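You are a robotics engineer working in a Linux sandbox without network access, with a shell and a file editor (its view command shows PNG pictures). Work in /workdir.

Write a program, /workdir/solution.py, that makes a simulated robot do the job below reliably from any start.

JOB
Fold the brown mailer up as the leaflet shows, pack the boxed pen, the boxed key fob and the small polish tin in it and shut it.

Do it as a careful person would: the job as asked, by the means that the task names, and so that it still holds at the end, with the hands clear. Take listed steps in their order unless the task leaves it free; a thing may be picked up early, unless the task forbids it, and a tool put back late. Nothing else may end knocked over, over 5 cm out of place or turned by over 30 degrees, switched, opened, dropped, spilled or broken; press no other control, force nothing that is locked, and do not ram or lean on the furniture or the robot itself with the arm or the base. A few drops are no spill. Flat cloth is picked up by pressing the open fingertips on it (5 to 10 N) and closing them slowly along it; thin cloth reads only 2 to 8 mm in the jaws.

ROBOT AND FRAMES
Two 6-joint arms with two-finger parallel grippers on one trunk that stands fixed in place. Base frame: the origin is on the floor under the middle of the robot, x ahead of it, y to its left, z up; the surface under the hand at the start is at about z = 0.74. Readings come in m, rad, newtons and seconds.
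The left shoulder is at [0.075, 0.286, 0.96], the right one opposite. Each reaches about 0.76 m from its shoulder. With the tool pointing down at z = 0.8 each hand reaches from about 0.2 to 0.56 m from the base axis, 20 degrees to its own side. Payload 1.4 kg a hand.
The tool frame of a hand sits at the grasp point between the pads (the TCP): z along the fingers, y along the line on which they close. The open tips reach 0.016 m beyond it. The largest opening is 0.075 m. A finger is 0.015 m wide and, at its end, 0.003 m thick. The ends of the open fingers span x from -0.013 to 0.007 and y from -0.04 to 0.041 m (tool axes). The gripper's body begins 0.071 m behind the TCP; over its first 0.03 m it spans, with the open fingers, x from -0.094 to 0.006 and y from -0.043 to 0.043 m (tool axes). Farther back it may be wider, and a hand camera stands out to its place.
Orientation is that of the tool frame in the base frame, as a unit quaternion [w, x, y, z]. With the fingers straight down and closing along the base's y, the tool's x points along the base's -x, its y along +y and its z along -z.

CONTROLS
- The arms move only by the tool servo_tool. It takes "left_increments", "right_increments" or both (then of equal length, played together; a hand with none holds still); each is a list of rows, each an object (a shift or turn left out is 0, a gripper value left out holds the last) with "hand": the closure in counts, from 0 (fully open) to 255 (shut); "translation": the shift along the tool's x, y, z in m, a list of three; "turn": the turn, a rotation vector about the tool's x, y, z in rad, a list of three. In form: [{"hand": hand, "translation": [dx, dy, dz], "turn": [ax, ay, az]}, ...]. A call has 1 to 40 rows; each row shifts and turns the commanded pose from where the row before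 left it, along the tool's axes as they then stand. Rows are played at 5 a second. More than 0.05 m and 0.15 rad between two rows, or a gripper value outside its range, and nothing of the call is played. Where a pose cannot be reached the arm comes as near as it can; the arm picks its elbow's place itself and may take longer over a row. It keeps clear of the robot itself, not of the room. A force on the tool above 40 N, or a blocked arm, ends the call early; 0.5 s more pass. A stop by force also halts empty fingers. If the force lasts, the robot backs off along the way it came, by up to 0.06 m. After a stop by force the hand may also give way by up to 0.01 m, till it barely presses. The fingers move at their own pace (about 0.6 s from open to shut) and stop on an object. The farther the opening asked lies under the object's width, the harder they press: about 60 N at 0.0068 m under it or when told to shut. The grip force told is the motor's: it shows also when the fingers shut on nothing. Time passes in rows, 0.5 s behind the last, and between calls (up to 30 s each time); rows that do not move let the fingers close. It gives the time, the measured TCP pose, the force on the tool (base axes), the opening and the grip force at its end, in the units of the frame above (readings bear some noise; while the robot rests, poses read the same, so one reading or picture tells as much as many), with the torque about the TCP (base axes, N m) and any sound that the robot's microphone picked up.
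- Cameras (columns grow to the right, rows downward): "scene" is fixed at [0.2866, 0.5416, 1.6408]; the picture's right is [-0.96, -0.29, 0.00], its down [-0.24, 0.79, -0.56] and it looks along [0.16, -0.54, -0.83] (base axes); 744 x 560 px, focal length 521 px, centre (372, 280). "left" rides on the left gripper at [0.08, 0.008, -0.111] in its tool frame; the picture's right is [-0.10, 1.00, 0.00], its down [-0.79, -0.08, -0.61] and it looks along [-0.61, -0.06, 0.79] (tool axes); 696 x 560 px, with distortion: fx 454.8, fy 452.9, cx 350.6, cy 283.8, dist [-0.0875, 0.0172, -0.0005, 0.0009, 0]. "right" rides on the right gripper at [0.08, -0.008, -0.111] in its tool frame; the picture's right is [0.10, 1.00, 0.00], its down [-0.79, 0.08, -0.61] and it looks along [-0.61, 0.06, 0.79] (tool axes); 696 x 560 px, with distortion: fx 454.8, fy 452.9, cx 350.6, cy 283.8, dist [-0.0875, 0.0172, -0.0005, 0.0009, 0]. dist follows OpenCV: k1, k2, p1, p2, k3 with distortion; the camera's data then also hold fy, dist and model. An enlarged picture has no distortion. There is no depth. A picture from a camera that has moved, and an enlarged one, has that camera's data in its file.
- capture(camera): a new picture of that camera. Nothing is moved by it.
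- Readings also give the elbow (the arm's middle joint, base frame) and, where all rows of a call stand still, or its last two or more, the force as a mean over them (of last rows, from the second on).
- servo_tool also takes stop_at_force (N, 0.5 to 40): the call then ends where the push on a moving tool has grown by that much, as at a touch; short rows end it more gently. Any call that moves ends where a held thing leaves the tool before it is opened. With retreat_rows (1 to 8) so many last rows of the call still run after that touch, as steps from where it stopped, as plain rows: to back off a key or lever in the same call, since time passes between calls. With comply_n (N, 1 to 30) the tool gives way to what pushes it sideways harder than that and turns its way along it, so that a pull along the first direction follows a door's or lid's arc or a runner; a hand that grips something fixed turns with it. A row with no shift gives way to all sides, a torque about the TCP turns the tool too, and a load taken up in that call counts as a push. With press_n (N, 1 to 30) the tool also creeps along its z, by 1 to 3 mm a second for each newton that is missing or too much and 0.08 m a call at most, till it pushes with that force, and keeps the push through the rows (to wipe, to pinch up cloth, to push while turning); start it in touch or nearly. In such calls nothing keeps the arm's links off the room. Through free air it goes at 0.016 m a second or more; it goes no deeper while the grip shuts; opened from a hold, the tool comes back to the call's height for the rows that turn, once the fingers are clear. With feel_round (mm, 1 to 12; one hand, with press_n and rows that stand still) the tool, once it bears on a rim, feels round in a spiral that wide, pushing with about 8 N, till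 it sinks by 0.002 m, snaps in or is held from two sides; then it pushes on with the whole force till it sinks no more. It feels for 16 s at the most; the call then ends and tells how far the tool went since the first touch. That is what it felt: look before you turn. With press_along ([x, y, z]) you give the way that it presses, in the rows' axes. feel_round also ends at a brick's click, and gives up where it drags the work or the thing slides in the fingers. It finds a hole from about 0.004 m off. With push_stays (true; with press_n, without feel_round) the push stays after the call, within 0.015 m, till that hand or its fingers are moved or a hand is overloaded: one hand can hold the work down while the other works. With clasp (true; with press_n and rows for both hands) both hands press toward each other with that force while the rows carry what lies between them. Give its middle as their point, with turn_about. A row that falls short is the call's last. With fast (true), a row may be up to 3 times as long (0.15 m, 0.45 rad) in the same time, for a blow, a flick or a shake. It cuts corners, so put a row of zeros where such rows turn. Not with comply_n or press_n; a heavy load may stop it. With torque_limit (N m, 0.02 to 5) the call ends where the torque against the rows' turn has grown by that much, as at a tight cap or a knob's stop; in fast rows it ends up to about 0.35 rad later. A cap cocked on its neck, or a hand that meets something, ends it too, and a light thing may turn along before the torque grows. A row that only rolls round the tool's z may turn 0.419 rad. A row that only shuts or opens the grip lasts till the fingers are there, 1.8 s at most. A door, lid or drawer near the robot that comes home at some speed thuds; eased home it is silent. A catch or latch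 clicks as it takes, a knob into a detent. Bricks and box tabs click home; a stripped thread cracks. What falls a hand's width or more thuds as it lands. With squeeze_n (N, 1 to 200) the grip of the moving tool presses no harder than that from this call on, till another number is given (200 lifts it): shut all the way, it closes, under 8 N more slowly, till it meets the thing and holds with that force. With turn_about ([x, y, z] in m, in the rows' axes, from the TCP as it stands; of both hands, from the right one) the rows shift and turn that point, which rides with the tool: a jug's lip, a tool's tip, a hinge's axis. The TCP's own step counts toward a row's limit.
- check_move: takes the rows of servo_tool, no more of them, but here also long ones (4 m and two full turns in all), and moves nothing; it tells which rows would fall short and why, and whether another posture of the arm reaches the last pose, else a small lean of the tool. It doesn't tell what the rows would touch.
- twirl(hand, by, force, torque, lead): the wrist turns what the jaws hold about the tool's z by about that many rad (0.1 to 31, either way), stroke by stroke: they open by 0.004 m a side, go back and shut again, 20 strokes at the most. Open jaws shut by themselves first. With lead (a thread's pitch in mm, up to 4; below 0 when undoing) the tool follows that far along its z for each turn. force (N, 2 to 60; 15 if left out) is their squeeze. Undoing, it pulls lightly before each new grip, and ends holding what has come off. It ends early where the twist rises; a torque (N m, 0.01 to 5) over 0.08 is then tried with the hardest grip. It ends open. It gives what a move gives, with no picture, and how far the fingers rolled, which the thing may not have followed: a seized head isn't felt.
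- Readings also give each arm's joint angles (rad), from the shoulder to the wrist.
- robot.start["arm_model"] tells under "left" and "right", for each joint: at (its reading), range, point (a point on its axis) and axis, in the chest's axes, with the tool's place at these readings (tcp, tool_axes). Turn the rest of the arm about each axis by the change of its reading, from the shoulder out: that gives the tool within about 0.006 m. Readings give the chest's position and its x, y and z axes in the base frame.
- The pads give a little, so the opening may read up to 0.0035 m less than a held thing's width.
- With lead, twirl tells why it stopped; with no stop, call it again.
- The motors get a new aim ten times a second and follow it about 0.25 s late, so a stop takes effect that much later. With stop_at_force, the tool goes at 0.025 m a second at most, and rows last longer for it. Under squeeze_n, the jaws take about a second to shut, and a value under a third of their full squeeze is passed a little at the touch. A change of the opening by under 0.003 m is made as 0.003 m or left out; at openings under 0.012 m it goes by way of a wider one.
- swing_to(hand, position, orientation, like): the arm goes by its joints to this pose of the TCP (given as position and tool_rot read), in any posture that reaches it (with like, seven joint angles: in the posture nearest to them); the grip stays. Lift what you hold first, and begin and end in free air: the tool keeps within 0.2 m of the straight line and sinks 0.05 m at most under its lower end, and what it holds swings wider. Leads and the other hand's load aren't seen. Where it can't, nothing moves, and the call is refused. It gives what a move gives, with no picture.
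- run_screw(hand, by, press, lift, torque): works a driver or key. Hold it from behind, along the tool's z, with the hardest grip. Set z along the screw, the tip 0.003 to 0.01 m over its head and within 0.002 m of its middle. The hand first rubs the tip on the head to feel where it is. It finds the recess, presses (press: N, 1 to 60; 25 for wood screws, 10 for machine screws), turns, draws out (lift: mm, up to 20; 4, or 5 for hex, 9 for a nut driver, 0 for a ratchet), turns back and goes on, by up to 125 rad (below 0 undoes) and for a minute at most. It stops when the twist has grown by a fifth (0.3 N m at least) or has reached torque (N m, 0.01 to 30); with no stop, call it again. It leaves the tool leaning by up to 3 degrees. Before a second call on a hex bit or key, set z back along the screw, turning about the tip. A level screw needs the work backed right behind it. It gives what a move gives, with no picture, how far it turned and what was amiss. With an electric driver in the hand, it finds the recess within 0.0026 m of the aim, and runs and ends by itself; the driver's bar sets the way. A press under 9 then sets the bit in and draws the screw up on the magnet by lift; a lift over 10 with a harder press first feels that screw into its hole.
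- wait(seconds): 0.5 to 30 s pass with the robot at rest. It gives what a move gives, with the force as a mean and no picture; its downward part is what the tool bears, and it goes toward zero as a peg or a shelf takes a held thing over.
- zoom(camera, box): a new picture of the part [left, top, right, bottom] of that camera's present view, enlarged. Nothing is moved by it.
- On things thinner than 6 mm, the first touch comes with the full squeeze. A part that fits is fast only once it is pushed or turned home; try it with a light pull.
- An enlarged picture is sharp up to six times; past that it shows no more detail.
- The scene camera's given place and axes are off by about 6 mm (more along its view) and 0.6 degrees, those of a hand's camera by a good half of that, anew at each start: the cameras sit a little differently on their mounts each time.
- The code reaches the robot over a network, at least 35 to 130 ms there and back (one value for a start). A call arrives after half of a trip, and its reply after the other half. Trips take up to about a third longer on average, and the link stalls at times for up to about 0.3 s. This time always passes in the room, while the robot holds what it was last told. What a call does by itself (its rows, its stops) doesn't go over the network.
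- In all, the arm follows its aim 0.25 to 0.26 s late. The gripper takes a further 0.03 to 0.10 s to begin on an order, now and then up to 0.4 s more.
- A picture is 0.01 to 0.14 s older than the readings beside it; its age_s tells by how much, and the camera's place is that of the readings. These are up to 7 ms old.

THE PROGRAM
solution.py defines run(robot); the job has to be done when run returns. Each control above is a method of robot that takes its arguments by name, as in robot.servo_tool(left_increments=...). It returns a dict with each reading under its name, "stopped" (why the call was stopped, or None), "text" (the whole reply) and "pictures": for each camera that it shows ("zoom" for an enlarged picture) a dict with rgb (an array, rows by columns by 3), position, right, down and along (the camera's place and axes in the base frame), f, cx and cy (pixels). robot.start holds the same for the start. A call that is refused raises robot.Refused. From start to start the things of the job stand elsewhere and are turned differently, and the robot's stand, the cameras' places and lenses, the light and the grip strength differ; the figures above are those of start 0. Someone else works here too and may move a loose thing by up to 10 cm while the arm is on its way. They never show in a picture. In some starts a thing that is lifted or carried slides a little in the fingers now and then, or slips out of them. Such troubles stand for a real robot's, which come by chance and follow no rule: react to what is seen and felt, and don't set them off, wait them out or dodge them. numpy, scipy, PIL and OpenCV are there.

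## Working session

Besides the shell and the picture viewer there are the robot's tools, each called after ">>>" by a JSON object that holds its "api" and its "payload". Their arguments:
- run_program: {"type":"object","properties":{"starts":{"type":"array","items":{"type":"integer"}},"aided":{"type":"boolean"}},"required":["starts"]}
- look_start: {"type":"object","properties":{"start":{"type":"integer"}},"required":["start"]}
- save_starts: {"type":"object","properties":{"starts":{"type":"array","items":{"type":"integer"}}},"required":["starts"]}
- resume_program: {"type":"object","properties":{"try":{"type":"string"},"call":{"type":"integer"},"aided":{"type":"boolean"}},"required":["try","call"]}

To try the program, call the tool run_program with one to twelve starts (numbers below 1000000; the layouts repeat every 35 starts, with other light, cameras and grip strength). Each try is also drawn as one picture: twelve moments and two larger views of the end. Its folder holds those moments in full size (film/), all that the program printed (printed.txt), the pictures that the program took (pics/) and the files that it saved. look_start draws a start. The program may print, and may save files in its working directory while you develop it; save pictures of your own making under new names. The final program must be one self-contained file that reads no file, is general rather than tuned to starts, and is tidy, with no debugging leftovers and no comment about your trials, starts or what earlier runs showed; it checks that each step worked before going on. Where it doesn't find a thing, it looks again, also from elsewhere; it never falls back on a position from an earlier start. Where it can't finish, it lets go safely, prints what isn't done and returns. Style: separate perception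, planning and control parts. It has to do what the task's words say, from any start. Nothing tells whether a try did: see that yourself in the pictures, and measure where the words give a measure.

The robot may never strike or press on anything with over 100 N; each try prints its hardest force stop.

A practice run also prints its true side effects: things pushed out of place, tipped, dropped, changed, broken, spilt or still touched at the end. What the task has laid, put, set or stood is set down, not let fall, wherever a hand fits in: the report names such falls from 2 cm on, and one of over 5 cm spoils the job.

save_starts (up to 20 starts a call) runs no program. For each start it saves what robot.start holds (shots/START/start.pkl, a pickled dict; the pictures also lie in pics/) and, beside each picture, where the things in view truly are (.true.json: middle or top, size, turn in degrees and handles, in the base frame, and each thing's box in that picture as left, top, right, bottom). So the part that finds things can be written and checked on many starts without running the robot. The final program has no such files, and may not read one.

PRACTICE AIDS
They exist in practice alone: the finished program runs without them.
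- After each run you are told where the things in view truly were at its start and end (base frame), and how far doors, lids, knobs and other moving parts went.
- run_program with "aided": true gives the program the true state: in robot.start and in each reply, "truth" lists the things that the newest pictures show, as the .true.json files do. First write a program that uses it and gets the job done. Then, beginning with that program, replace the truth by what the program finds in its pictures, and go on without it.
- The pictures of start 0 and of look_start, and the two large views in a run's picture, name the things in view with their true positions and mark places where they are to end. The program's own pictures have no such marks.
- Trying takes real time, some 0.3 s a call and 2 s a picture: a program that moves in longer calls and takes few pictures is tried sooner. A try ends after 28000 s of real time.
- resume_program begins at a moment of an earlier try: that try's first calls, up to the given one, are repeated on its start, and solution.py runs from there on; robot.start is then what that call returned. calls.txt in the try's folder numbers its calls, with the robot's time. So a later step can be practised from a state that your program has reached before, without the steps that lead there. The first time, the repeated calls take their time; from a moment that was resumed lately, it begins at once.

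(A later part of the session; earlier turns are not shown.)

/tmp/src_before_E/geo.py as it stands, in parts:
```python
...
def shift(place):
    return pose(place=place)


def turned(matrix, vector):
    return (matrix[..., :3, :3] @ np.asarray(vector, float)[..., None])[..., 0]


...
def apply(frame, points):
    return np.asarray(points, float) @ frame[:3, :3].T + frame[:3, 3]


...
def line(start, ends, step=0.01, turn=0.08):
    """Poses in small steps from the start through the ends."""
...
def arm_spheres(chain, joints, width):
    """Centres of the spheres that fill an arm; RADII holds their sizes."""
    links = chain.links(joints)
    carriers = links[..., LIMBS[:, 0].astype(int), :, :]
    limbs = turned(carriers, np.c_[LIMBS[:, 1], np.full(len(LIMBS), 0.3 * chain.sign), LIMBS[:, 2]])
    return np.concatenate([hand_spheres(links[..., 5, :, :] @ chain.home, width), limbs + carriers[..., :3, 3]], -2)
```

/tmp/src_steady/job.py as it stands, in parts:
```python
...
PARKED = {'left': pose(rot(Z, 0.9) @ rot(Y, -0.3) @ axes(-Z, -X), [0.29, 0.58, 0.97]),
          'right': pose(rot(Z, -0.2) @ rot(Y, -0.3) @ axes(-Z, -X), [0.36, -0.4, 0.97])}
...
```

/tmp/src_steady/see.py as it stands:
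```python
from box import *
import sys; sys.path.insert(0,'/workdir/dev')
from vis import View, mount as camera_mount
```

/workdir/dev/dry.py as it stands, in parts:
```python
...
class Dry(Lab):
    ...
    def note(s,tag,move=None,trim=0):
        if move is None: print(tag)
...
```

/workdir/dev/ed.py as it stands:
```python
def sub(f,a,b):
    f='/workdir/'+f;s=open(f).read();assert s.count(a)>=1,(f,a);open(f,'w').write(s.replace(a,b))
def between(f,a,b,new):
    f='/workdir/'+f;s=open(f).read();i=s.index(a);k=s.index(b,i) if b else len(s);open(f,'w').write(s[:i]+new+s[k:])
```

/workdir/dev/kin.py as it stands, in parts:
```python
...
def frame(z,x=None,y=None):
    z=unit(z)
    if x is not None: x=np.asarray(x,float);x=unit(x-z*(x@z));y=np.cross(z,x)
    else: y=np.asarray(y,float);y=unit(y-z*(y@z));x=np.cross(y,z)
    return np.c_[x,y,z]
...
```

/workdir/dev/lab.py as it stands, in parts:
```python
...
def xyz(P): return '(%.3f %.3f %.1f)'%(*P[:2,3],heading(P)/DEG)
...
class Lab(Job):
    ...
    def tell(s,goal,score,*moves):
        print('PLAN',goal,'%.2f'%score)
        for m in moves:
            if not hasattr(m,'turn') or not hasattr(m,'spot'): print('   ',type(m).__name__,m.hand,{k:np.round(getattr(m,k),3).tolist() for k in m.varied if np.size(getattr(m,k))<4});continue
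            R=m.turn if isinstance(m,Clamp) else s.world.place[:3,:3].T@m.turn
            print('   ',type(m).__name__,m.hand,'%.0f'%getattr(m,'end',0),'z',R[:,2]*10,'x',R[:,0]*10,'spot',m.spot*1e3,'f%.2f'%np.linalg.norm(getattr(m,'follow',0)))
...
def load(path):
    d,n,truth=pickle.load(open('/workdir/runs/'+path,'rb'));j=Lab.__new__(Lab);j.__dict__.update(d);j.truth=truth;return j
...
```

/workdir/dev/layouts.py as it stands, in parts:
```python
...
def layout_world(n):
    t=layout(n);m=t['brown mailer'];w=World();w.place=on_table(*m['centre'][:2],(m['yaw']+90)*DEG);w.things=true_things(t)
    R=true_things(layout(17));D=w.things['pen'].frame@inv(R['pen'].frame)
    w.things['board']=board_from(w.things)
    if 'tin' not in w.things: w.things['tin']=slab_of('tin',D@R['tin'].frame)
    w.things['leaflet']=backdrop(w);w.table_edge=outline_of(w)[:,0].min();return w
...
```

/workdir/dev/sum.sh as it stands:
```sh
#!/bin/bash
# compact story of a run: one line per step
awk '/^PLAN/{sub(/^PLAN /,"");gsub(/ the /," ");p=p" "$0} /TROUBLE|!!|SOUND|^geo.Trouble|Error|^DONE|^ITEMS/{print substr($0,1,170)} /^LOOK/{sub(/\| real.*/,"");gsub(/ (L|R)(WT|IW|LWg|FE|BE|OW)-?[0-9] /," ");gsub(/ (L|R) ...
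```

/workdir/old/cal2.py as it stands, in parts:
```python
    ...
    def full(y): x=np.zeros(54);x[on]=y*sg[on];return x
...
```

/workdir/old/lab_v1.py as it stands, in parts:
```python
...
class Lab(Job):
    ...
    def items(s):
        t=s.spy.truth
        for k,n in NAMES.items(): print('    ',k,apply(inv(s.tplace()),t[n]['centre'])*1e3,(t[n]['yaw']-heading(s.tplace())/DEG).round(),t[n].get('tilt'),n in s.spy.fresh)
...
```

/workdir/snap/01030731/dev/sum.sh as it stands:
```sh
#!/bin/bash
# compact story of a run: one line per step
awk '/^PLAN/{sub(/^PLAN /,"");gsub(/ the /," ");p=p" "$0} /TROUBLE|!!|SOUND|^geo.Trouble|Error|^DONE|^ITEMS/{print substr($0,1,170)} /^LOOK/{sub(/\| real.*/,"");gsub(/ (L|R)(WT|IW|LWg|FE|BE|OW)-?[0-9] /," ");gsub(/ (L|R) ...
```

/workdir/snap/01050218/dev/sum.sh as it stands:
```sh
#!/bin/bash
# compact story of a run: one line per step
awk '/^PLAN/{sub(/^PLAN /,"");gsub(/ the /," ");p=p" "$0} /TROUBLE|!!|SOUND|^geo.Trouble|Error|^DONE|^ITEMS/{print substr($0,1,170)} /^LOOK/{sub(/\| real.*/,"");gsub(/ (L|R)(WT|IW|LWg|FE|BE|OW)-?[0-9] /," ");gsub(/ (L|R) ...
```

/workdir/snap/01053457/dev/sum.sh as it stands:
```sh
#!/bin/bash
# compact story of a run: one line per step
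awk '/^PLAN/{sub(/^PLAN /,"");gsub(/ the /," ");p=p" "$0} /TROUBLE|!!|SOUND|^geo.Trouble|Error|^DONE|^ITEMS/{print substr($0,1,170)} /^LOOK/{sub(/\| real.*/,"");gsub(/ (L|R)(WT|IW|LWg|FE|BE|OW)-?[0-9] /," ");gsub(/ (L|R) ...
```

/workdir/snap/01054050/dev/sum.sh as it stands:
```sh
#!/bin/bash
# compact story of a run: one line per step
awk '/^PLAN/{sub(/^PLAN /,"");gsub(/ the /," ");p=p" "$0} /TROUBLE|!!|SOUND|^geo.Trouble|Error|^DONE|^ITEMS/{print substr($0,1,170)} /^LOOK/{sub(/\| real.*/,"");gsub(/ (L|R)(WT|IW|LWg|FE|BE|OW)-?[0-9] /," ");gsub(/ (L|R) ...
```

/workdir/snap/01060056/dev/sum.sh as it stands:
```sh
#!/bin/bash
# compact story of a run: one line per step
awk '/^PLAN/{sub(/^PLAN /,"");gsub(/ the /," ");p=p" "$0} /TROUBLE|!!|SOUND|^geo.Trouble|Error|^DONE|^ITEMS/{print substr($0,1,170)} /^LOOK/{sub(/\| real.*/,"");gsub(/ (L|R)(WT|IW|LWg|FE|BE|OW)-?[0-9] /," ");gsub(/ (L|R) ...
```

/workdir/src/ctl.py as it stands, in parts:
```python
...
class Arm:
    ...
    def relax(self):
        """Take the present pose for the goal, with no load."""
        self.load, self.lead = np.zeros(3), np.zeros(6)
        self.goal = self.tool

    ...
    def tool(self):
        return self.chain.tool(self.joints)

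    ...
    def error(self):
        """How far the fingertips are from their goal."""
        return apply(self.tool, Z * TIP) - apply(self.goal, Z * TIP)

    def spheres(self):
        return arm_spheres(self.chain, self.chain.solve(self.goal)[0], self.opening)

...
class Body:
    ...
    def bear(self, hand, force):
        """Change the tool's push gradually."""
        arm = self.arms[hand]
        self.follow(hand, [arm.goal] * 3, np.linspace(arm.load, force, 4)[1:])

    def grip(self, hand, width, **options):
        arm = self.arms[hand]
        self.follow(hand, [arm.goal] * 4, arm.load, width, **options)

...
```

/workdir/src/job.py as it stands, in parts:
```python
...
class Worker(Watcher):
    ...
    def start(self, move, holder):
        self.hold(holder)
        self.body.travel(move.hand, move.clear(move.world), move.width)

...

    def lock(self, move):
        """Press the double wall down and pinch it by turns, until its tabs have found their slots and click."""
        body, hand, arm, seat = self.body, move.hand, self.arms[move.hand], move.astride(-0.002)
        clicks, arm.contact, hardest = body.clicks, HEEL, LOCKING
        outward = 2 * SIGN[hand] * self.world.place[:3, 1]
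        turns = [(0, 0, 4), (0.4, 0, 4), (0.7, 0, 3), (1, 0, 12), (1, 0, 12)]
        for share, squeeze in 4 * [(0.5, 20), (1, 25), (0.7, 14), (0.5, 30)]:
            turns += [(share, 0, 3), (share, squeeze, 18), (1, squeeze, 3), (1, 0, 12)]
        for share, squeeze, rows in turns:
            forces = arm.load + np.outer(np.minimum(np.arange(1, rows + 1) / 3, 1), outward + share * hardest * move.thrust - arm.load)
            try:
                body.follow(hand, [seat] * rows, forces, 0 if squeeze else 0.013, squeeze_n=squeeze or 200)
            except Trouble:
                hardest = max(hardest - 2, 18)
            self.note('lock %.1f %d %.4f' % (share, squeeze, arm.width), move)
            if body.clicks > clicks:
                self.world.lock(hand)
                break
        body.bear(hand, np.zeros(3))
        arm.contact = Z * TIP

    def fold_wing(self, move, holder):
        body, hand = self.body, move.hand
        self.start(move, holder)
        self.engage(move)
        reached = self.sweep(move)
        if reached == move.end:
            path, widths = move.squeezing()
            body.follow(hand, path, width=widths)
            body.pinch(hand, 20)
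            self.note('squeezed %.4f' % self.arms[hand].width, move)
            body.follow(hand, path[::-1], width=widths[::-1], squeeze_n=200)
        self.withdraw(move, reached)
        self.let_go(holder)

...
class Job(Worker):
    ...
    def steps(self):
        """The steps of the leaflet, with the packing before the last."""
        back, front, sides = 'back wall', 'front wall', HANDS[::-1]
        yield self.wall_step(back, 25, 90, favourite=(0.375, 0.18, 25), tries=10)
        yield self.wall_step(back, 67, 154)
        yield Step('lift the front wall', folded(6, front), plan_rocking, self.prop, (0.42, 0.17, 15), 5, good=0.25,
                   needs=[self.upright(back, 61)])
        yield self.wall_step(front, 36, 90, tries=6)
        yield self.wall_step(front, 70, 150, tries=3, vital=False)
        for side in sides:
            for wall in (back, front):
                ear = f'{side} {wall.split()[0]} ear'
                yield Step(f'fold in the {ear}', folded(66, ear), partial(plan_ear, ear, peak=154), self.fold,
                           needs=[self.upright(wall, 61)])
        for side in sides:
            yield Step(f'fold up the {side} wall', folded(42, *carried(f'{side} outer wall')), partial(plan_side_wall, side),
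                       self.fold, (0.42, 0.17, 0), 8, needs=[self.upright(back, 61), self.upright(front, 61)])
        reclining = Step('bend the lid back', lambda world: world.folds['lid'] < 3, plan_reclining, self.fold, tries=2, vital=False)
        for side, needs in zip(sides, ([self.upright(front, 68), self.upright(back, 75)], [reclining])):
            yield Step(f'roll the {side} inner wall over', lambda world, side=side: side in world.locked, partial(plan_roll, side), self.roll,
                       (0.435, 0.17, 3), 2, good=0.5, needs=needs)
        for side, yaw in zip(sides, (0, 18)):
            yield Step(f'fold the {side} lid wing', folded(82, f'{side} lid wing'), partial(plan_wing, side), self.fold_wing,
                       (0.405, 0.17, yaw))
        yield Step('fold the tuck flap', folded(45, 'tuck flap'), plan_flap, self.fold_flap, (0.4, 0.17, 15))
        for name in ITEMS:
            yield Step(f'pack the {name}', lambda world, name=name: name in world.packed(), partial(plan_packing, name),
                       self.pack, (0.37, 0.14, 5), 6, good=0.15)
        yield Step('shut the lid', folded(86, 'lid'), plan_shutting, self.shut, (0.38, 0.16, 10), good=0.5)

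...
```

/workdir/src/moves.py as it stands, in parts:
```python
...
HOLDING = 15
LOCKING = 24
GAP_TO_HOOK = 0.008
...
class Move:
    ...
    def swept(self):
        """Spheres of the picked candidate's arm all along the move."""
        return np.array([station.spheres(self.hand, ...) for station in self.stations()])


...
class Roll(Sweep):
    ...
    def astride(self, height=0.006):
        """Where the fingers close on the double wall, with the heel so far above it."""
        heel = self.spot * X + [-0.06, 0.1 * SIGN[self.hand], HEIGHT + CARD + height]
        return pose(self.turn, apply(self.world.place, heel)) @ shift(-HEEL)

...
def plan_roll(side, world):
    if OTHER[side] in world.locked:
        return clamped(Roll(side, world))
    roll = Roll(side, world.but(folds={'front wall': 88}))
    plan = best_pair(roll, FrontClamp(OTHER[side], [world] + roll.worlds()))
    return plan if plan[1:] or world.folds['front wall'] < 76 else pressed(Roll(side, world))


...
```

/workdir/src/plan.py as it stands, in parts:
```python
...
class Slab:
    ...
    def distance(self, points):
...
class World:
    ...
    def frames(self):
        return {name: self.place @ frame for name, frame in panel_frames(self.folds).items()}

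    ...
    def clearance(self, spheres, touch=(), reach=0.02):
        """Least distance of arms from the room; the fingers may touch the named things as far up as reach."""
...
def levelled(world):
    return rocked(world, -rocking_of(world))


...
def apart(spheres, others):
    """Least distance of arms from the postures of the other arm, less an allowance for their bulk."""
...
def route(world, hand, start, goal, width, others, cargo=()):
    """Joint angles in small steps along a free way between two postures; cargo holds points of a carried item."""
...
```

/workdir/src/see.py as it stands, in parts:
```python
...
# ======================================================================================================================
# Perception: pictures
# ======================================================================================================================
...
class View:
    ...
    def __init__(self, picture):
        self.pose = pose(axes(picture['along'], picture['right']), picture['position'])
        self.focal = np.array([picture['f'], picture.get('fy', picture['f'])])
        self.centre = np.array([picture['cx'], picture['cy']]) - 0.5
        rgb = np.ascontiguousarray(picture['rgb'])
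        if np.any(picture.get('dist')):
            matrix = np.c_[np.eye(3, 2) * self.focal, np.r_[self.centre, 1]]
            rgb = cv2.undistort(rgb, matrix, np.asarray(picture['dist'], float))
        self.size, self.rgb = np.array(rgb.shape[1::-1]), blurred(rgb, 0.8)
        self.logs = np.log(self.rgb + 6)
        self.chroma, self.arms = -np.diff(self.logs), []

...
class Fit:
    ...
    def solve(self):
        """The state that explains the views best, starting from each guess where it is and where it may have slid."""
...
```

```bash
cd /workdir; python3 - <<'EOF'
import sys;sys.path.insert(0,'dev')
from ed import *
between('src/job.py','    def lock(self, move):','    def fold_wing(','''    def lock(self, move):
        """With a loose grip, press the double wall down while the inner fingertip holds its tabs over their slots."""
        body, hand, arm, clicks = self.body, move.hand, self.arms[move.hand], self.body.clicks
        outward = SIGN[hand] * self.world.place[:3, 1]
        body.grip(hand, 0.014)
        arm.contact, seat = HEEL, shift(outward * (arm.error() @ outward)) @ move.astride(0.004)
        turn = [(6, 8), (12, 9), (18, 9)] + 4 * [(LOCKING, 8)] + [(LOCKING, 3), (LOCKING, 0), (LOCKING, 0), (10, 6), (10, 11)]
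        for down, sideways in [(3, 4)] + 4 * turn:
            arm.goal, arm.torque = seat, np.cross(turned(seat, Z * 0.045 - HEEL), sideways * outward)
            with suppress(Trouble):
                body.bear(hand, sideways * outward + down * move.thrust)
            self.note('lock %d %d %.4f' % (down, sideways, arm.width), move)
            if body.clicks > clicks:
                self.world.lock(hand)
                break
        arm.torque = np.zeros(3)
        body.bear(hand, np.zeros(3))
        arm.contact = Z * TIP

''')
sub('src/moves.py','LOCKING = 24','LOCKING = 22')
sub('src/job.py',"(0.435, 0.17, 3), 2, good=0.5, needs=needs)","(0.435, 0.17, 3), 1, good=0.5, needs=needs)")
sub('src/job.py',"                arm.contact = Z * TIP\n                arm.relax()","                arm.contact, arm.torque = Z * TIP, np.zeros(3)\n                arm.relax()")
EOF
./snap.sh "    j=restore(robot,'095_start11/ck/0753.pkl');j.work()"; for n in 1 3 20; do echo == $n; grep -v "^    \|^  File" /tmp/dry$n.txt | cut -c1-150 | tail -42; done; cat dev/dry.py
```

```text
ok /workdir/snap/01060456
== 1
  place [42.  26.5  5. ] -inf
  place [44.5 22.  20. ] -inf
  place [44.5 26.5 15. ] -inf
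  place [42.  20.5 -5. ] -inf
  place [43.25 29.5  10.  ] -inf
  place [43.25 23.5   0.  ] -inf
  place [42.  26.5 -5. ] -inf
  place [45.75 22.   30.  ] -inf
  place [44.5 26.5  5. ] -inf
  place [45.75 22.   10.  ] -inf
  place [42.  32.5  5. ] -inf
  place [44.5 31.  20. ] -inf
  place [45.75 26.5  25.  ] -inf
  place [43.25 29.5   0.  ] -inf
  place [44.5 20.5 -5. ] -inf
  place [45.75 26.5  35.  ] -inf
  place [47.  23.5 20. ] -inf
  place [ 43.25  23.5  -10.  ] -inf
  place [45.75 29.5  10.  ] -inf
  place [45.75 23.5   0.  ] -inf
  place [44.5 26.5 -5. ] -inf
  place [44.5 32.5  5. ] -inf
  place [42.  32.5 -5. ] -inf
  place [45.75 31.   30.  ] -inf
  place [47.  26.5  5. ] -inf
  place [47.  29.5 20. ] -inf
  place [45.75 29.5   0.  ] -inf
  place [ 43.25  29.5  -10.  ] -inf
  place [45.75 34.   15.  ] -inf
  place [47.  23.5 40. ] -inf
  place [48.25 23.5  10.  ] -inf
  place [44.5 32.5 -5. ] -inf
  place [ 45.75  23.5  -10.  ] -inf
  place [48.25 23.5  30.  ] -inf
  place [47.  29.5 40. ] -inf
  place [47.  26.5 -5. ] -inf
  place [ 44.5  26.5 -15. ] -inf
  place [47.  32.5  5. ] -inf
TROUBLE the arms find no way
LOOK 40s (0.486 0.284 3.0)  cpu 46 [30.42153645 53.7290154  95.5       ] [20.89656035 22.84980128 95.5       ]
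geo.Trouble: could not fold up the back wall; the arms find no way

== 3
  place [45.8 20.5 30. ] -inf
  place [43.3 20.5 35. ] -inf
  place [45.8 28.  20. ] -inf
  place [42.  29.5 25. ] -inf
  place [47.  23.5 25. ] -inf
  place [44.5 32.5 10. ] -inf
  place [39.5 31.  20. ] -inf
  place [44.5 25.  35. ] -inf
  place [44.5 17.5 40. ] -inf
  place [48.3 26.5 15. ] -inf
  place [44.5 31.  25. ] -inf
  place [39.5 28.  30. ] -inf
  place [40.8 20.5 40. ] -inf
  place [45.8 28.  30. ] -inf
  place [47.  17.5 35. ] -inf
  place [42. 34. 20.] -inf
  place [47. 31. 15.] -inf
  place [48.3 29.5  5. ] -inf
  place [42. 25. 40.] -inf
  place [48.3 20.5 30. ] -inf
  place [47.  32.5  0. ] -inf
  place [45.8 22.  40. ] -inf
  place [42.  29.5 35. ] -inf
  place [49.5 22.  20. ] -inf
  place [38.3 25.  35. ] -inf
  place [42.  17.5 45. ] -inf
  place [47. 25. 35.] -inf
  place [38.3 34.  15. ] -inf
  place [43.3 22.  45. ] -inf
  place [45.8 34.  20. ] -inf
  place [40.8 32.5 30. ] -inf
  place [47. 31. 25.] -inf
  place [44.5 31.  35. ] -inf
  place [43.3 34.  30. ] -inf
  place [45.8 14.5 45. ] -inf
  place [37. 31. 25.] -inf
  place [48.3 28.  30. ] -inf
TROUBLE the arms find no way
UNREACH right -0.4176761341354861
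LOOK 622s (0.445 0.190 35.0) FW77 BW71 L9 LFE85 LBE85 RFE85 RBE85 cpu 201 [ 29.3  27.8 116.8] [ 17.2   5.8 104. ]
geo.Trouble: could not fold up the right wall; the arms find no way

== 20
LOOK 17s (0.331 0.138 -35.0)  cpu 0 [30.38756284 49.22751834 95.5       ] [ 33.10943099   3.28390144 115.53481053]
PLAN fold up the back wall -inf
TROUBLE the arms find no way
LOOK 20s (0.331 0.138 -35.0)  cpu 1 [30.38756284 49.22751834 95.5       ] [ 33.10943099   3.28390144 115.53481053]
PLAN fold up the back wall -inf
TROUBLE the arms find no way
LOOK 24s (0.331 0.138 -35.0)  cpu 2 [30.38756284 49.22751834 95.5       ] [ 33.10943099   3.28390144 115.53481053]
PLAN fold up the back wall -inf
TROUBLE the arms find no way
LOOK 28s (0.331 0.138 -35.0)  cpu 3 [30.38756284 49.22751834 95.5       ] [ 33.10943099   3.28390144 115.53481053]
PLAN fold up the back wall -inf
TROUBLE the arms find no way
LOOK 31s (0.331 0.138 -35.0)  cpu 4 [30.38756284 49.22751834 95.5       ] [ 33.10943099   3.28390144 115.53481053]
PLAN fold up the back wall -inf
TROUBLE the arms find no way
LOOK 35s (0.331 0.138 -35.0)  cpu 5 [30.38756284 49.22751834 95.5       ] [ 33.10943099   3.28390144 115.53481053]
PLAN fold up the back wall -inf
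TROUBLE the arms find no way
LOOK 38s (0.331 0.138 -35.0)  cpu 5 [30.38756284 49.22751834 95.5       ] [ 33.10943099   3.28390144 115.53481053]
PLAN fold up the back wall -inf
TROUBLE the arms find no way
LOOK 42s (0.331 0.138 -35.0)  cpu 6 [30.38756284 49.22751834 95.5       ] [ 33.10943099   3.28390144 115.53481053]
geo.Trouble: could not fold up the back wall; the arms find no way

"plans the whole job on saved layouts with an ideal robot"
import sys,os,json;sys.path.insert(0,'/workdir/dev')
from lab import *
from layouts import layout_world
class R:
    Refused=KeyError
def send(s,aims,widths=(),**o):
    s.robot.n+=1;s.robot.clock+=.5+.2*len(next(iter(aims.values())));s.clicks+=1
    for h in aims:
        a=s.arms[h];a.motors=a.chain.solve(a.goal)[0]
        if h in dict(widths): a.opening=a.width=dict(widths)[h][-1]
        m=min(a.chain.solve(a.goal)[1],1)
        if m<0: print('UNREACH',h,m)
Body.send=send;Arm.tool=property(lambda s:s.__dict__.get('goal',s.reading))
class Dry(Lab):
    def spot_item(s,*a): return np.eye(4)
    def find_items(s): pass
    def note(s,tag,move=None,trim=0):
        if move is None: print(tag)
    def confirm(s,*a): pass
    def take(s,m):
        p=Body.pinch
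        def pinch(b,h,*a): p(b,h,*a);b.arms[h].width=b.arms[h].opening=ITEMS[m.name][0]
        Body.pinch=pinch;super().take(m);Body.pinch=p
    def achieve(s,step):
        g=s.goal;s.goal=step.goal+(' lift' if step.tries==10 and 'back' in step.goal else '');super().achieve(step);s.goal=g
    def clamp(s,c,*a):
        p=Body.pinch
        def pinch(b,h,*a): p(b,h,*a);b.arms[h].width=b.arms[h].opening=.005
        Body.pinch=pinch;super().clamp(c,*a);Body.pinch=p
    def observe(s):
        w=s.world;F=w.folds;goal=s.goal
        if 'wall lift' in goal and F['back wall']>3: F.update({'back wall':5 if F['back wall']<20 else 29,'lid':0 if F['back wall']<20 else 6,'left lid wing':0})
        if goal=='fold up the back wall' and F['back wall']>60: F.update({'back wall':78,'lid':9,'left lid wing':0})
        if 'front wall' in goal and F['front wall']>72: F['front wall']=78
        if ' ear' in goal:
            for e,a in(('back',71),('front',77)):
                if max(F[f'{h} {e} ear'] for h in HANDS)>50: F[f'{e} wall']=a
        for h in HANDS:
            if f'fold up the {h}' in goal and 1<F[f'{h} outer wall']<15: F.update({f'{h} outer wall':0,f'{h} wall top':16,f'{h} inner wall':0})
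        if 'roll' in goal and w.locked: F.update({'back wall':88,'front wall':88})
        pts=apply(w.place,rim_of(w.folds,.07));s.go_to_lookouts({h:pts for h in HANDS})
        print('LOOK %.0fs'%s.spy.clock,xyz(w.place),show(F),'cpu %.0f'%time.process_time(),*[(a.goal@a.mount)[:3,3]*100 for a in s.arms.values()])
def go(n):
    sys.stdout=open(f'/tmp/dry{n}.txt','w',buffering=1)
    r=R();r.start=pickle.load(open(f'/workdir/shots/{n}/start.pkl','rb'));j=Dry(r);w=layout_world(n)
    j.world.__dict__.update({k:v for k,v in w.__dict__.items() if k!='chains'});
    try:
        for h in HANDS: j.park(h)
        j.goal='';j.observe();j.work()
    except Exception as e: print(''.join(traceback.format_exception(e)[-3:])[-700:])
if __name__=='__main__':
    from multiprocessing import Pool
    with Pool(2,maxtasksperchild=1) as p: p.map(go,[int(a) for a in sys.argv[1:]],1)
```

>>> {"api": "resume_program", "payload": {"try": "runs/095_start11", "call": 753, "aided": true}}

```text
start 11: the program ran to its end; ended at 1609 s after 93 calls; force stops 0; side effects: none; picture: runs/102_start11/film.png
truly, at the start (base frame, m): brown mailer middle [0.365, 0.245, 0.741], turned -98.0 degrees; boxed pen middle [0.378, -0.173, 0.766], turned 64.0 degrees; brown mailer inside top [0.369, 0.245, 0.743], turned -98.0 degrees; boxed key fob middle [0.393, -0.098, 0.766], turned 64.0 degrees; small polish tin middle [0.506, -0.161, 0.766], turned 64.0 degrees; brown mailer back wall middle [0.461, 0.231, 0.741], turned to -0.0 degrees (shut 90.0, open 0.0); brown mailer right outer wall middle [0.345, 0.108, 0.741], turned to 0.0 degrees (shut 90.0, open 0.0); brown mailer front wall middle [0.269, 0.259, 0.741], turned to 0.0 degrees (shut 90.0, open 0.0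); brown mailer right back ear middle [0.441, 0.105, 0.741], turned to 0.0 degrees (shut 90.0, open 0.0); brown mailer right wall top middle [0.339, 0.069, 0.741], turned to 0.0 degrees (shut 90.0, open 0.0); brown mailer right front ear middle [0.252, 0.133, 0.741], turned to -0.0 degrees (shut 90.0, open 0.0); order board middle [0.421, -0.153, 0.749], turned 64.0 degrees; brown mailer left outer wall middle [0.385, 0.383, 0.741], turned to 0.0 degrees (shut 90.0, open 0.0); brown mailer right inner wall middle [0.334, 0.032, 0.741], turned to 0.0 degrees (shut 90.0, open 0.0); brown mailer lid middle [0.555, 0.217, 0.741], turned to -0.0 degrees (shut 90.0, open 0.0); brown mailer left back ear middle [0.478, 0.358, 0.741], turned to 0.0 degrees (shut 90.0, open 0.0)
truly, at the end (base frame, m): brown mailer middle [0.411, 0.229, 0.741], turned -84.0 degrees; boxed pen middle [0.378, -0.173, 0.766], turned 64.0 degrees; brown mailer inside top [0.415, 0.229, 0.743], turned -84.0 degrees; boxed key fob middle [0.393, -0.098, 0.766], turned 64.0 degrees; small polish tin middle [0.506, -0.161, 0.766], turned 64.0 degrees; brown mailer tuck flap middle [0.491, 0.237, 0.963], turned to -0.4 degrees (shut 90.0, open 0.0); brown mailer right lid wing middle [0.494, 0.118, 0.872], turned to -0.0 degrees (shut 90.0, open 0.0); brown mailer front wall middle [0.349, 0.223, 0.777], turned to 87.7 degrees (shut 90.0, open 0.0); brown mailer lid middle [0.482, 0.236, 0.872], turned to -2.0 degrees (shut 90.0, open 0.0); brown mailer right wall top middle [0.421, 0.129, 0.813], turned to 78.3 degrees (shut 90.0, open 0.0); brown mailer right front ear middle [0.386, 0.126, 0.777], turned to 89.5 degrees (shut 90.0, open 0.0); brown mailer left front ear middle [0.366, 0.327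, 0.777], turned to 86.3 degrees (shut 90.0, open 0.0); brown mailer left lid wing middle [0.47, 0.354, 0.872], turned to 1.3 degrees (shut 90.0, open 0.0); brown mailer right inner wall middle [0.421, 0.133, 0.779], turned to 101.0 degrees (shut 90.0, open 0.0); brown mailer right outer wall middle [0.421, 0.126, 0.777], turned to 89.7 degrees (shut 90.0, open 0.0); brown mailer right back ear middle [0.457, 0.133, 0.777], turned to 89.5 degrees (shut 90.0, open 0.0)
truly, parts that move: brown mailer back wall turns from 90 (shut) to 0 (open) degrees: -0 at the start, -0 to 86.6 on the way, 86.6 at the end; brown mailer right outer wall turns from 90 (shut) to 0 (open) degrees: 0 at the start, 0 to 90.4 on the way, 89.7 at the end; brown mailer front wall turns from 90 (shut) to 0 (open) degrees: 0 at the start, 0 to 87.9 on the way, 87.7 at the end; brown mailer right back ear turns from 90 (shut) to 0 (open) degrees: 0 at the start, 0 to 98.7 on the way, 89.5 at the end; brown mailer right wall top turns from 90 (shut) to 0 (open) degrees: 0 at the start, 0 to 80.5 on the way, 78.3 at the end; brown mailer right front ear turns from 90 (shut) to 0 (open) degrees: -0 at the start, -0 to 90 on the way, 89.5 at the end; brown mailer left outer wall turns from 90 (shut) to 0 (open) degrees: 0 at the start, 0 to 23 on the way, 22.8 at the end; brown mailer right inner wall turns from 90 (shut) to 0 (open) degrees: 0 at the start, 0 to 124.3 on the way, 101 at the end
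EXC Trouble('could not roll the left inner wall over; no free way for the left arm')
```

```bash
cd /workdir; dev/sum.sh 102_start11; grep -E "lock|grasp|spotted|FOUND|down|squeezed" runs/102_start11/log.txt | cut -c1-130 | head -70; tail -5 runs/102_start11/log.txt
```

```text
   !! 786 stopped stopped in row 3 (right hand): the held thing left the tool; the commanded pose is now the measured one
   !! 793 stopped stopped in row 3 (right hand): the arm was blocked; the commanded pose is now the measured one
   SOUND 801 click, click
 roll right inner wall over 0.65> 812 1540s sh0.86 d10 (0.424 0.226 5.4) FW88 BW87 L10 le LOW23 LWT17 re ROW90 RWT81 RIW98 
 bend lid back 0.52> 839 1603s sh0.90 d2 (0.424 0.228 5.8) FW88 BW87 L-2 le LOW23 LWT17 re ROW90 RWT81 RIW98 
  TROUBLE no free way for the left arm 839 1603s 
 roll left inner wall over 0.96> 846 1609s sh0.89 d0 (0.424 0.228 5.9) FW88 BW87 L-2 le LOW23 LWT18 re ROW90 RWT81 RIW98 
geo.Trouble: could not roll the left inner wall over; no free way for the left arm
  lock 3 4 0.0141 789 1508s [ 4.9 -2.9  1.9] F[-2.1 -7.4 -0.4] k1.5 FW88 BW82 ROW90 RWT54 RIW123
  lock 6 8 0.0141 790 1509s [ 4.8 -5.6  0.1] F[ -2.  -13.3  -1.3] k1.5 FW88 BW82 ROW90 RWT57 RIW122
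  lock 12 9 0.0137 791 1510s [ 5.  -6.5  0.1] F[ -0.8 -14.8  -6.9] k1.5 FW88 BW82 ROW90 RWT59 RIW121
  lock 18 9 0.0133 792 1511s [ 4.5 -6.9 -0.6] F[ -0.6 -16.2  -8.4] k1.5 FW88 BW82 ROW90 RWT60 RIW119
   !! 793 stopped stopped in row 3 (right hand): the arm was blocked; the commanded pose is now the measured one
  lock 22 8 0.0141 795 1515s [0. 0. 0.] F[ 1.   1.2 -5.5] k1.5 FW88 BW83 ROW90 RWT63 RIW116
  lock 22 8 0.0133 796 1516s [ 5.4 -6.5  1.4] F[ -1.  -13.5 -10.5] k1.5 FW88 BW83 ROW90 RWT65 RIW114
  lock 22 8 0.0133 797 1518s [ 5.4 -6.8  1. ] F[ -1.  -13.5 -10.5] k1.5 FW88 BW83 ROW90 RWT68 RIW112
  lock 22 8 0.0133 798 1519s [ 5.5 -6.9  0.9] F[ -1.  -13.4 -10.6] k1.5 FW88 BW83 ROW90 RWT69 RIW111
  lock 22 3 0.0137 799 1520s [ 5.8 -5.9  2.1] F[  1.2  -4.8 -16. ] k1.5 FW88 BW83 ROW90 RWT72 RIW108
  lock 22 0 0.0137 800 1521s [ 5.3 -4.   1.6] F[  0.4  -1.4 -17.4] k1.5 FW88 BW83 ROW90 RWT79 RIW100
  lock 22 0 0.0137 801 1522s [ 5.3 -3.9  1.5] F[  0.4  -1.4 -17.4] k1.5 FW88 BW86 ROW90 RWT80 RIW100
    raise Trouble(f'could not {step.goal}' + ''.join(f'; {mishap}' for mishap in mishaps[-1:]))
geo.Trouble: could not roll the left inner wall over; no free way for the left arm

CK fail 846
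real 250 cpu 10
```

```bash
cd /workdir; tail -22 runs/102_start11/log.txt | cut -c1-200; cat > /tmp/t1.py <<'EOF'
import sys;sys.path.insert(0,'/workdir/dev')
from lab import *
j=load('102_start11/ck/0839.pkl');w=levelled(j.world);w.attempt=0
sc,m,h=plan_roll('left',w);j.tell('x',sc,m,h)
L,R=j.arms['left'],j.arms['right']
print('apart swept holder vs left',apart(h.swept(),L.spheres()).min())
print(L.goal[:3,3]*100,R.goal[:3,3]*100,'clear L',w.clearance(L.spheres()),apart(L.spheres(),R.spheres()))
g=PARKED['left'];q=L.chain.solve(g);sp=arm_spheres(L.chain,q[0],OPEN);print(q,w.clearance(sp),apart(sp,R.spheres()))
print(L.chain.solve(L.goal))
for k,v in w.things.items(): print(k,v.frame[:3,3]*100,(v.distance(L.spheres())-RADII).min())
EOF
python3 /tmp/t1.py
```

```text
  in 827 1576s [3.  0.3 5. ] F[-1.5 -0.   0.6] k1.0 FW88 BW87 L6
  stage -6 828 1578s [1.1 0.  3.2] F[ 2.  -0.6 -1.3] k1.0 FW88 BW85 L-5
  stage -14 829 1578s [ 0.3 -0.2  3. ] F[ 4.1 -1.4 -1.9] k0.7 FW88 BW84 L-10
  off 831 1582s [0.2 0.3 0.5] F[-0.6  0.1 -0.1] k1.1 FW88 BW87 L-2
LOOK 839 1603s sh0.90 n741 d2 (0.424 0.228 5.8) r0 FW88 BW87 L-2 LFE87 LBE76 LOW23 LWT17 LIW3 RFE90 RBE90 ROW90 RWT81 RIW98 | true  | real 243 cpu 8
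PLAN roll the left inner wall over 0.96
    Roll left 228 z [ 7.1  0.  -7.1] x [-7.1 -0.  -7.1] spot [ 25. 228.   0.] f0.00
    Clamp right 0 z [ 6.1  0.  -7.9] x [-7.9  0.  -6.1] spot [   0. -100.   48.] f0.00
  TROUBLE no free way for the left arm 839 1603s 
LOOK 846 1609s sh0.89 n735 d0 (0.424 0.228 5.9) r0 FW88 BW87 L-2 LFE87 LBE76 LOW23 LWT18 LIW2 RFE90 RBE90 ROW90 RWT81 RIW98 | true  | real 250 cpu 10
  File "solution.py", line 5, in run
    j=restore(robot,'095_start11/ck/0753.pkl');j.work()
                                               ~~~~~~^^
  File "/workdir/snap/01060456/dev/lab.py", line 71, in work
    if k>=s.k: s.k=k;s.achieve(step)
                     ~~~~~~~~~^^^^^^
  File "/workdir/snap/01060456/src/job.py", line 591, in achieve
    raise Trouble(f'could not {step.goal}' + ''.join(f'; {mishap}' for mishap in mishaps[-1:]))
geo.Trouble: could not roll the left inner wall over; no free way for the left arm

CK fail 846
real 250 cpu 10
PLAN x 0.96
    Roll left 228 z [ 7.1  0.  -7.1] x [-7.1 -0.  -7.1] spot [ 25. 228.   0.] f0.00
    Clamp right 0 z [ 6.1  0.  -7.9] x [-7.9  0.  -6.1] spot [   0. -100.   48.] f0.00
apart swept holder vs left -0.03546155
[ 27.5  21.  101.4] [ 41.9   6.2 108.6] clear L 0.021069416165351868 0.041405786
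(array([-0.9,  0.2,  1.6,  1.1,  1.6,  0. ]), np.float64(0.46918622230041596)) 0.06949795770645142 0.27390364
(array([ 1.1, -0. ,  2.1,  1.3,  2.5, -0.3]), np.float64(0.2227801287424731))
leaflet [89.2  0.  80.6] 0.5024373675854231
pen [ 39.2 -17.   75.8] 0.28145514822887097
fob [40.6 -9.5 75.8] 0.2867648033007074
tin [ 52.2 -15.9  75.8] 0.41133815769882065
board [ 43.7 -14.9  74. ] 0.2731402342604128
```

```bash
cd /workdir; cat >> /tmp/t1.py <<'EOF'
import time
def tryroute(hand,tool,others):
    a=j.arms[hand];s,g=a.chain.solve(np.array([a.goal,tool]))[0];t=time.time()
    try: r=route(w,hand,s,g,OPEN,others);print('ok',len(r),time.time()-t)
    except Trouble as e: print(e,time.time()-t)
tryroute('left',PARKED['left'],R.spheres())
tryroute('left',PARKED['left'],arm_spheres(R.chain,R.chain.solve(PARKED['right'])[0],OPEN))
s,g=L.chain.solve(np.array([L.goal,PARKED['left']]))[0]
for q in np.linspace(s,g,12):
    sp=arm_spheres(L.chain,q,OPEN);print('%.3f %.3f'%(w.clearance(sp),apart(sp,R.spheres())),[('%.3f'%(sl.distance(sp)-RADII+(DEPTHS<-.5)).min()) for sl in TRUNK],L.chain.tool(q)[:3,3]*100)
EOF
python3 /tmp/t1.py | tail -14; python3 - <<'EOF'
import sys;sys.path.insert(0,'/workdir/dev')
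from lab import *
from layouts import layout_world
import cv2
ims=[]
for n in (1,3,20,4):
    w=layout_world(n);im=np.full((560,460,3),255,np.uint8);P=lambda p:(int(280-p[1]*500)-20,int(520-p[0]*550))
    P=lambda p:(int(300-p[1]*480),int(540-p[0]*480-40))
    for name,f in w.frames().items():
        o=apply(f,np.c_[PANELS[name].outline,np.zeros(len(PANELS[name].outline))]);cv2.polylines(im,[np.array([P(p) for p in o])],True,(0,80,150),1)
    g=np.array(np.meshgrid(np.arange(0,1,.004),np.arange(-.35,.65,.004),[TABLE+.009])).reshape(3,-1).T
    for name,sl in list(w.things.items())+[('stand',STAND)]:
        for p in g[sl.distance(g)<0]: cv2.circle(im,P(p),1,(150,150,150),-1)
    cv2.line(im,P((w.table_edge,-1)),P((w.table_edge,1)),(0,0,255));cv2.putText(im,'%d %s e%.3f'%(n,xyz(w.place),w.table_edge),(5,20),0,.5,0);ims.append(im)
cv2.imwrite('/tmp/lay.png',np.hstack(ims))
EOF
cat dev/layouts.py
```

```text
no free way for the left arm 0.8068201541900635
ok 1 0.03739595413208008
0.021 0.041 ['0.103', '0.021', '0.258', '0.021'] [ 27.5  21.  101.4]
0.030 0.003 ['0.119', '0.049', '0.273', '0.030'] [ 28.9  23.5 100.3]
0.032 -0.017 ['0.132', '0.062', '0.297', '0.032'] [30.1 26.  99.4]
0.037 -0.020 ['0.137', '0.074', '0.329', '0.037'] [31.1 28.6 98.5]
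0.043 0.017 ['0.144', '0.085', '0.369', '0.043'] [32.  31.3 97.8]
0.050 0.073 ['0.153', '0.094', '0.416', '0.050'] [32.8 34.3 97.2]
0.056 0.124 ['0.162', '0.100', '0.468', '0.056'] [33.3 37.6 96.8]
0.060 0.176 ['0.171', '0.105', '0.524', '0.060'] [33.6 41.2 96.5]
0.061 0.221 ['0.167', '0.106', '0.572', '0.061'] [33.4 45.1 96.3]
0.057 0.253 ['0.154', '0.102', '0.603', '0.057'] [32.6 49.2 96.4]
0.048 0.262 ['0.137', '0.093', '0.636', '0.048'] [31.2 53.6 96.6]
0.069 0.274 ['0.118', '0.078', '0.669', '0.069'] [29. 58. 97.]
import sys,json,glob
from lab import *
def layout(n):
    t={}
    for f in glob.glob(f'/workdir/shots/{n}/pics/*.true.json'):
        d=json.load(open(f));d=d if isinstance(d,list) else d.get('things',d)
        for e in d: t[e['name']]=e
    return t
NAMES={'pen':'boxed pen','fob':'boxed key fob','tin':'small polish tin'}
def true_things(t):
    T={k:slab_of(k,pose(rot(Z,t[n]['yaw']*DEG),np.array(t[n]['centre'])-[0,0,.008])) for k,n in NAMES.items() if n in t}
    return T
def board_from(things):
    ref=layout(17);R=true_things(ref);b=ref['order board'];k='pen' if 'pen' in things else 'fob';D=things[k].frame@inv(R[k].frame)
    return Slab.block(D@on_table(*b['centre'][:2],b['yaw']*DEG),*BOARD)
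def layout_world(n):
    t=layout(n);m=t['brown mailer'];w=World();w.place=on_table(*m['centre'][:2],(m['yaw']+90)*DEG);w.things=true_things(t)
    R=true_things(layout(17));D=w.things['pen'].frame@inv(R['pen'].frame)
    w.things['board']=board_from(w.things)
    if 'tin' not in w.things: w.things['tin']=slab_of('tin',D@R['tin'].frame)
    w.things['leaflet']=backdrop(w);w.table_edge=outline_of(w)[:,0].min();return w
if __name__=='__main__':
  for n in range(23):
    t=layout(n);m=t['brown mailer'];b=t.get('order board')
    w=World();w.place=on_table(*m['centre'][:2],(m['yaw']+90)*DEG)
    s='%2d m %.2f %.2f %3d far %.2f'%(n,*m['centre'][:2],m['yaw']+90,outline_of(w)[:,0].max())
    if b:
        C=apply(on_table(*b['centre'][:2],b['yaw']*DEG),[(x,y,0) for x in(-.065,.065) for y in(-.125,.125)]);k=C[:,1].argmax()
        s+='  board %.2f %.2f %4d  x %.2f..%.2f  leftmost %.2f %.2f'%(*b['centre'][:2],b['yaw'],C[:,0].min(),C[:,0].max(),*C[k,:2])
    print(s)
```

View /tmp/lay.png

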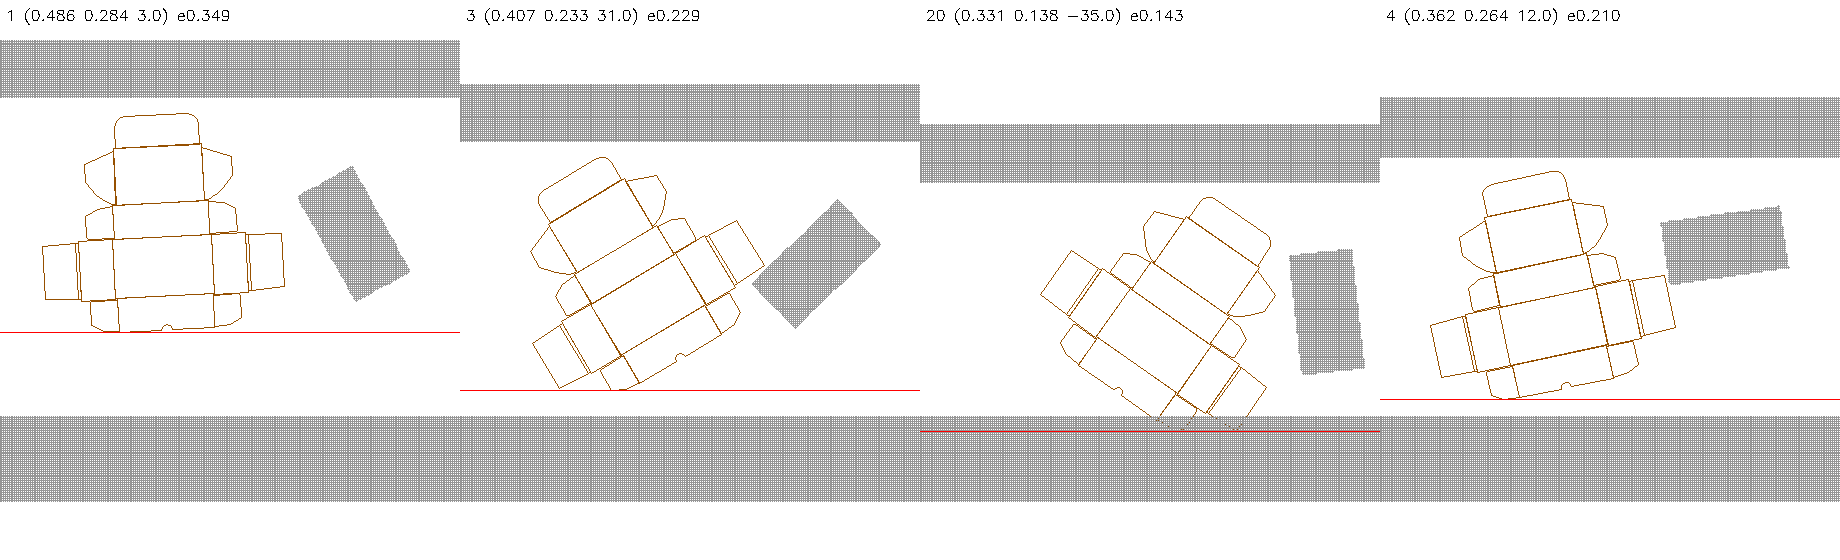

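```bash
cd /workdir; sed -n 1,75p src/see.py; python3 - <<'EOF'
import sys;sys.path.insert(0,'/workdir/dev')
from lab import *
from layouts import layout_world
ims=[]
for n in (1,20,3,17):
    st=pickle.load(open(f'/workdir/shots/{n}/start.pkl','rb'));p=st['pictures']['scene'];im=np.ascontiguousarray(p['rgb'][...,::-1])
    R=np.array([p['right'],p['down'],p['along']]);P=lambda x:(lambda c:(int(p['cx']+p['f']*c[0]/c[2]),int(p['cy']+p['f']*c[1]/c[2])))(R@(np.array(x)-p['position']))
    for x in(.1,.2,.3,.7,.8,.9):
        for y in np.arange(-.5,.9,.1): cv2.circle(im,P([x,y,.74]),1,(0,0,255),-1)
        cv2.putText(im,'%.1f'%x,P([x,.7,.74]),0,.4,(0,0,255))
    ims.append(im)
cv2.imwrite('/tmp/lay.png',np.vstack([np.hstack(ims[:2]),np.hstack(ims[2:])]))
EOF
```

```text
from plan import *
# ======================================================================================================================
# Perception: pictures
# ======================================================================================================================

WARMER = np.array([0.125, 0.16])
FINGERTIP = np.array([0.0068, 0.0388, 0.0145])


def blurred(image, sigma):
    return cv2.GaussianBlur(image.astype(np.float32), (0, 0), sigma)


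def sample(image, pixels, border=0):
    flat = np.asarray(pixels, np.float32).reshape(-1, pixels.shape[-2], 2)
    values = cv2.remap(image, flat, None, cv2.INTER_LINEAR, borderValue=border)
    return values.reshape(pixels.shape[:-1] + image.shape[2:])


def square(size):
    return np.ones((size, size), np.uint8)


class View:
    """A picture without distortion, and the pose of its camera."""

    def __init__(self, picture):
        self.pose = pose(axes(picture['along'], picture['right']), picture['position'])
        self.focal = np.array([picture['f'], picture.get('fy', picture['f'])])
        self.centre = np.array([picture['cx'], picture['cy']]) - 0.5
        rgb = np.ascontiguousarray(picture['rgb'])
        if np.any(picture.get('dist')):
            matrix = np.c_[np.eye(3, 2) * self.focal, np.r_[self.centre, 1]]
            rgb = cv2.undistort(rgb, matrix, np.asarray(picture['dist'], float))
        self.size, self.rgb = np.array(rgb.shape[1::-1]), blurred(rgb, 0.8)
        self.logs = np.log(self.rgb + 6)
        self.chroma, self.arms = -np.diff(self.logs), []

    def local(self, points):
        return (points - self.pose[:3, 3]) @ self.pose[:3, :3]

    def pixels(self, points):
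        local = self.local(points)
        return local[..., :2] / np.maximum(local[..., 2:], 0.01) * self.focal + self.centre

    def box_round(self, points):
        pixels = self.pixels(points)
        half = (np.ptp(pixels, axis=0) / self.size).max() * self.size / 2 + 0.08 * self.size
        middle = np.clip((pixels.min(0) + pixels.max(0)) / 2, half, self.size - half)
        return np.clip(np.r_[middle - half, middle + half], 0, np.tile(self.size, 2))

    def tints(self, place):
        """Samples of the card's colour in this camera, from the flat blank."""
        spots = np.column_stack(grid(np.linspace(-0.1, 0.26, 25), np.linspace(-0.08, 0.08, 12), [CARD]))
        pixels = self.pixels(apply(place, spots))
        return sample(self.chroma, pixels)[sample(self.rgb, pixels)[:, 0] > 95]

    def prepare(self, tint):
        """Work out the maps for the fits. Warmth is 0 on card and -1 on the table; hue grows from red to green."""
        warmth, hue = np.array([WARMER, WARMER[::-1] * [-1, 1]]) / (WARMER @ WARMER)
        self.warmth, self.hue = (((self.chroma - tint) @ way).astype(np.float32) for way in (warmth, hue))
        self.near_arm = near = np.zeros(self.warmth.shape, np.uint8)
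        for spheres in self.arms:
            for pixel, depth, radius in zip(self.pixels(spheres), self.local(spheres)[:, 2], RADII):
                if depth > 0.03:
                    cv2.circle(near, pixel.round().astype(int).tolist(), int(self.focal[0] * (1.3 * radius + 0.008) / depth), 1, -1)
        smooth, red = blurred(self.warmth, 1.5), self.rgb[..., 0]
        robot = (smooth < -1.25) & ((near > 0) | (red < 100)) | (red < 65) & (smooth < -0.5) | (red < 25)
        robot = cv2.morphologyEx(cv2.morphologyEx(robot.astype(np.uint8), cv2.MORPH_OPEN, square(7)), cv2.MORPH_CLOSE, square(7))
        self.open = 1 - cv2.dilate(cv2.copyMakeBorder(robot[2:-2, 2:-2], 2, 2, 2, 2, cv2.BORDER_CONSTANT, value=1), square(9))
        self.open = self.open.astype(np.float32)
        self.card = np.clip(np.minimum(3 * self.warmth + 1.5, 4 - 8 * np.abs(blurred(self.hue, 1))), -1, 1)
        channels = np.dstack([self.logs[..., 1], 0.35 * self.warmth])
        across, down = (cv2.Sobel(channels, cv2.CV_32F, *order) / 8 for order in ((1, 0), (0, 1)))
        self.tensor = blurred(np.dstack([(across * across).sum(2), 2 * (across * down).sum(2), (down * down).sum(2)]), 1)
```

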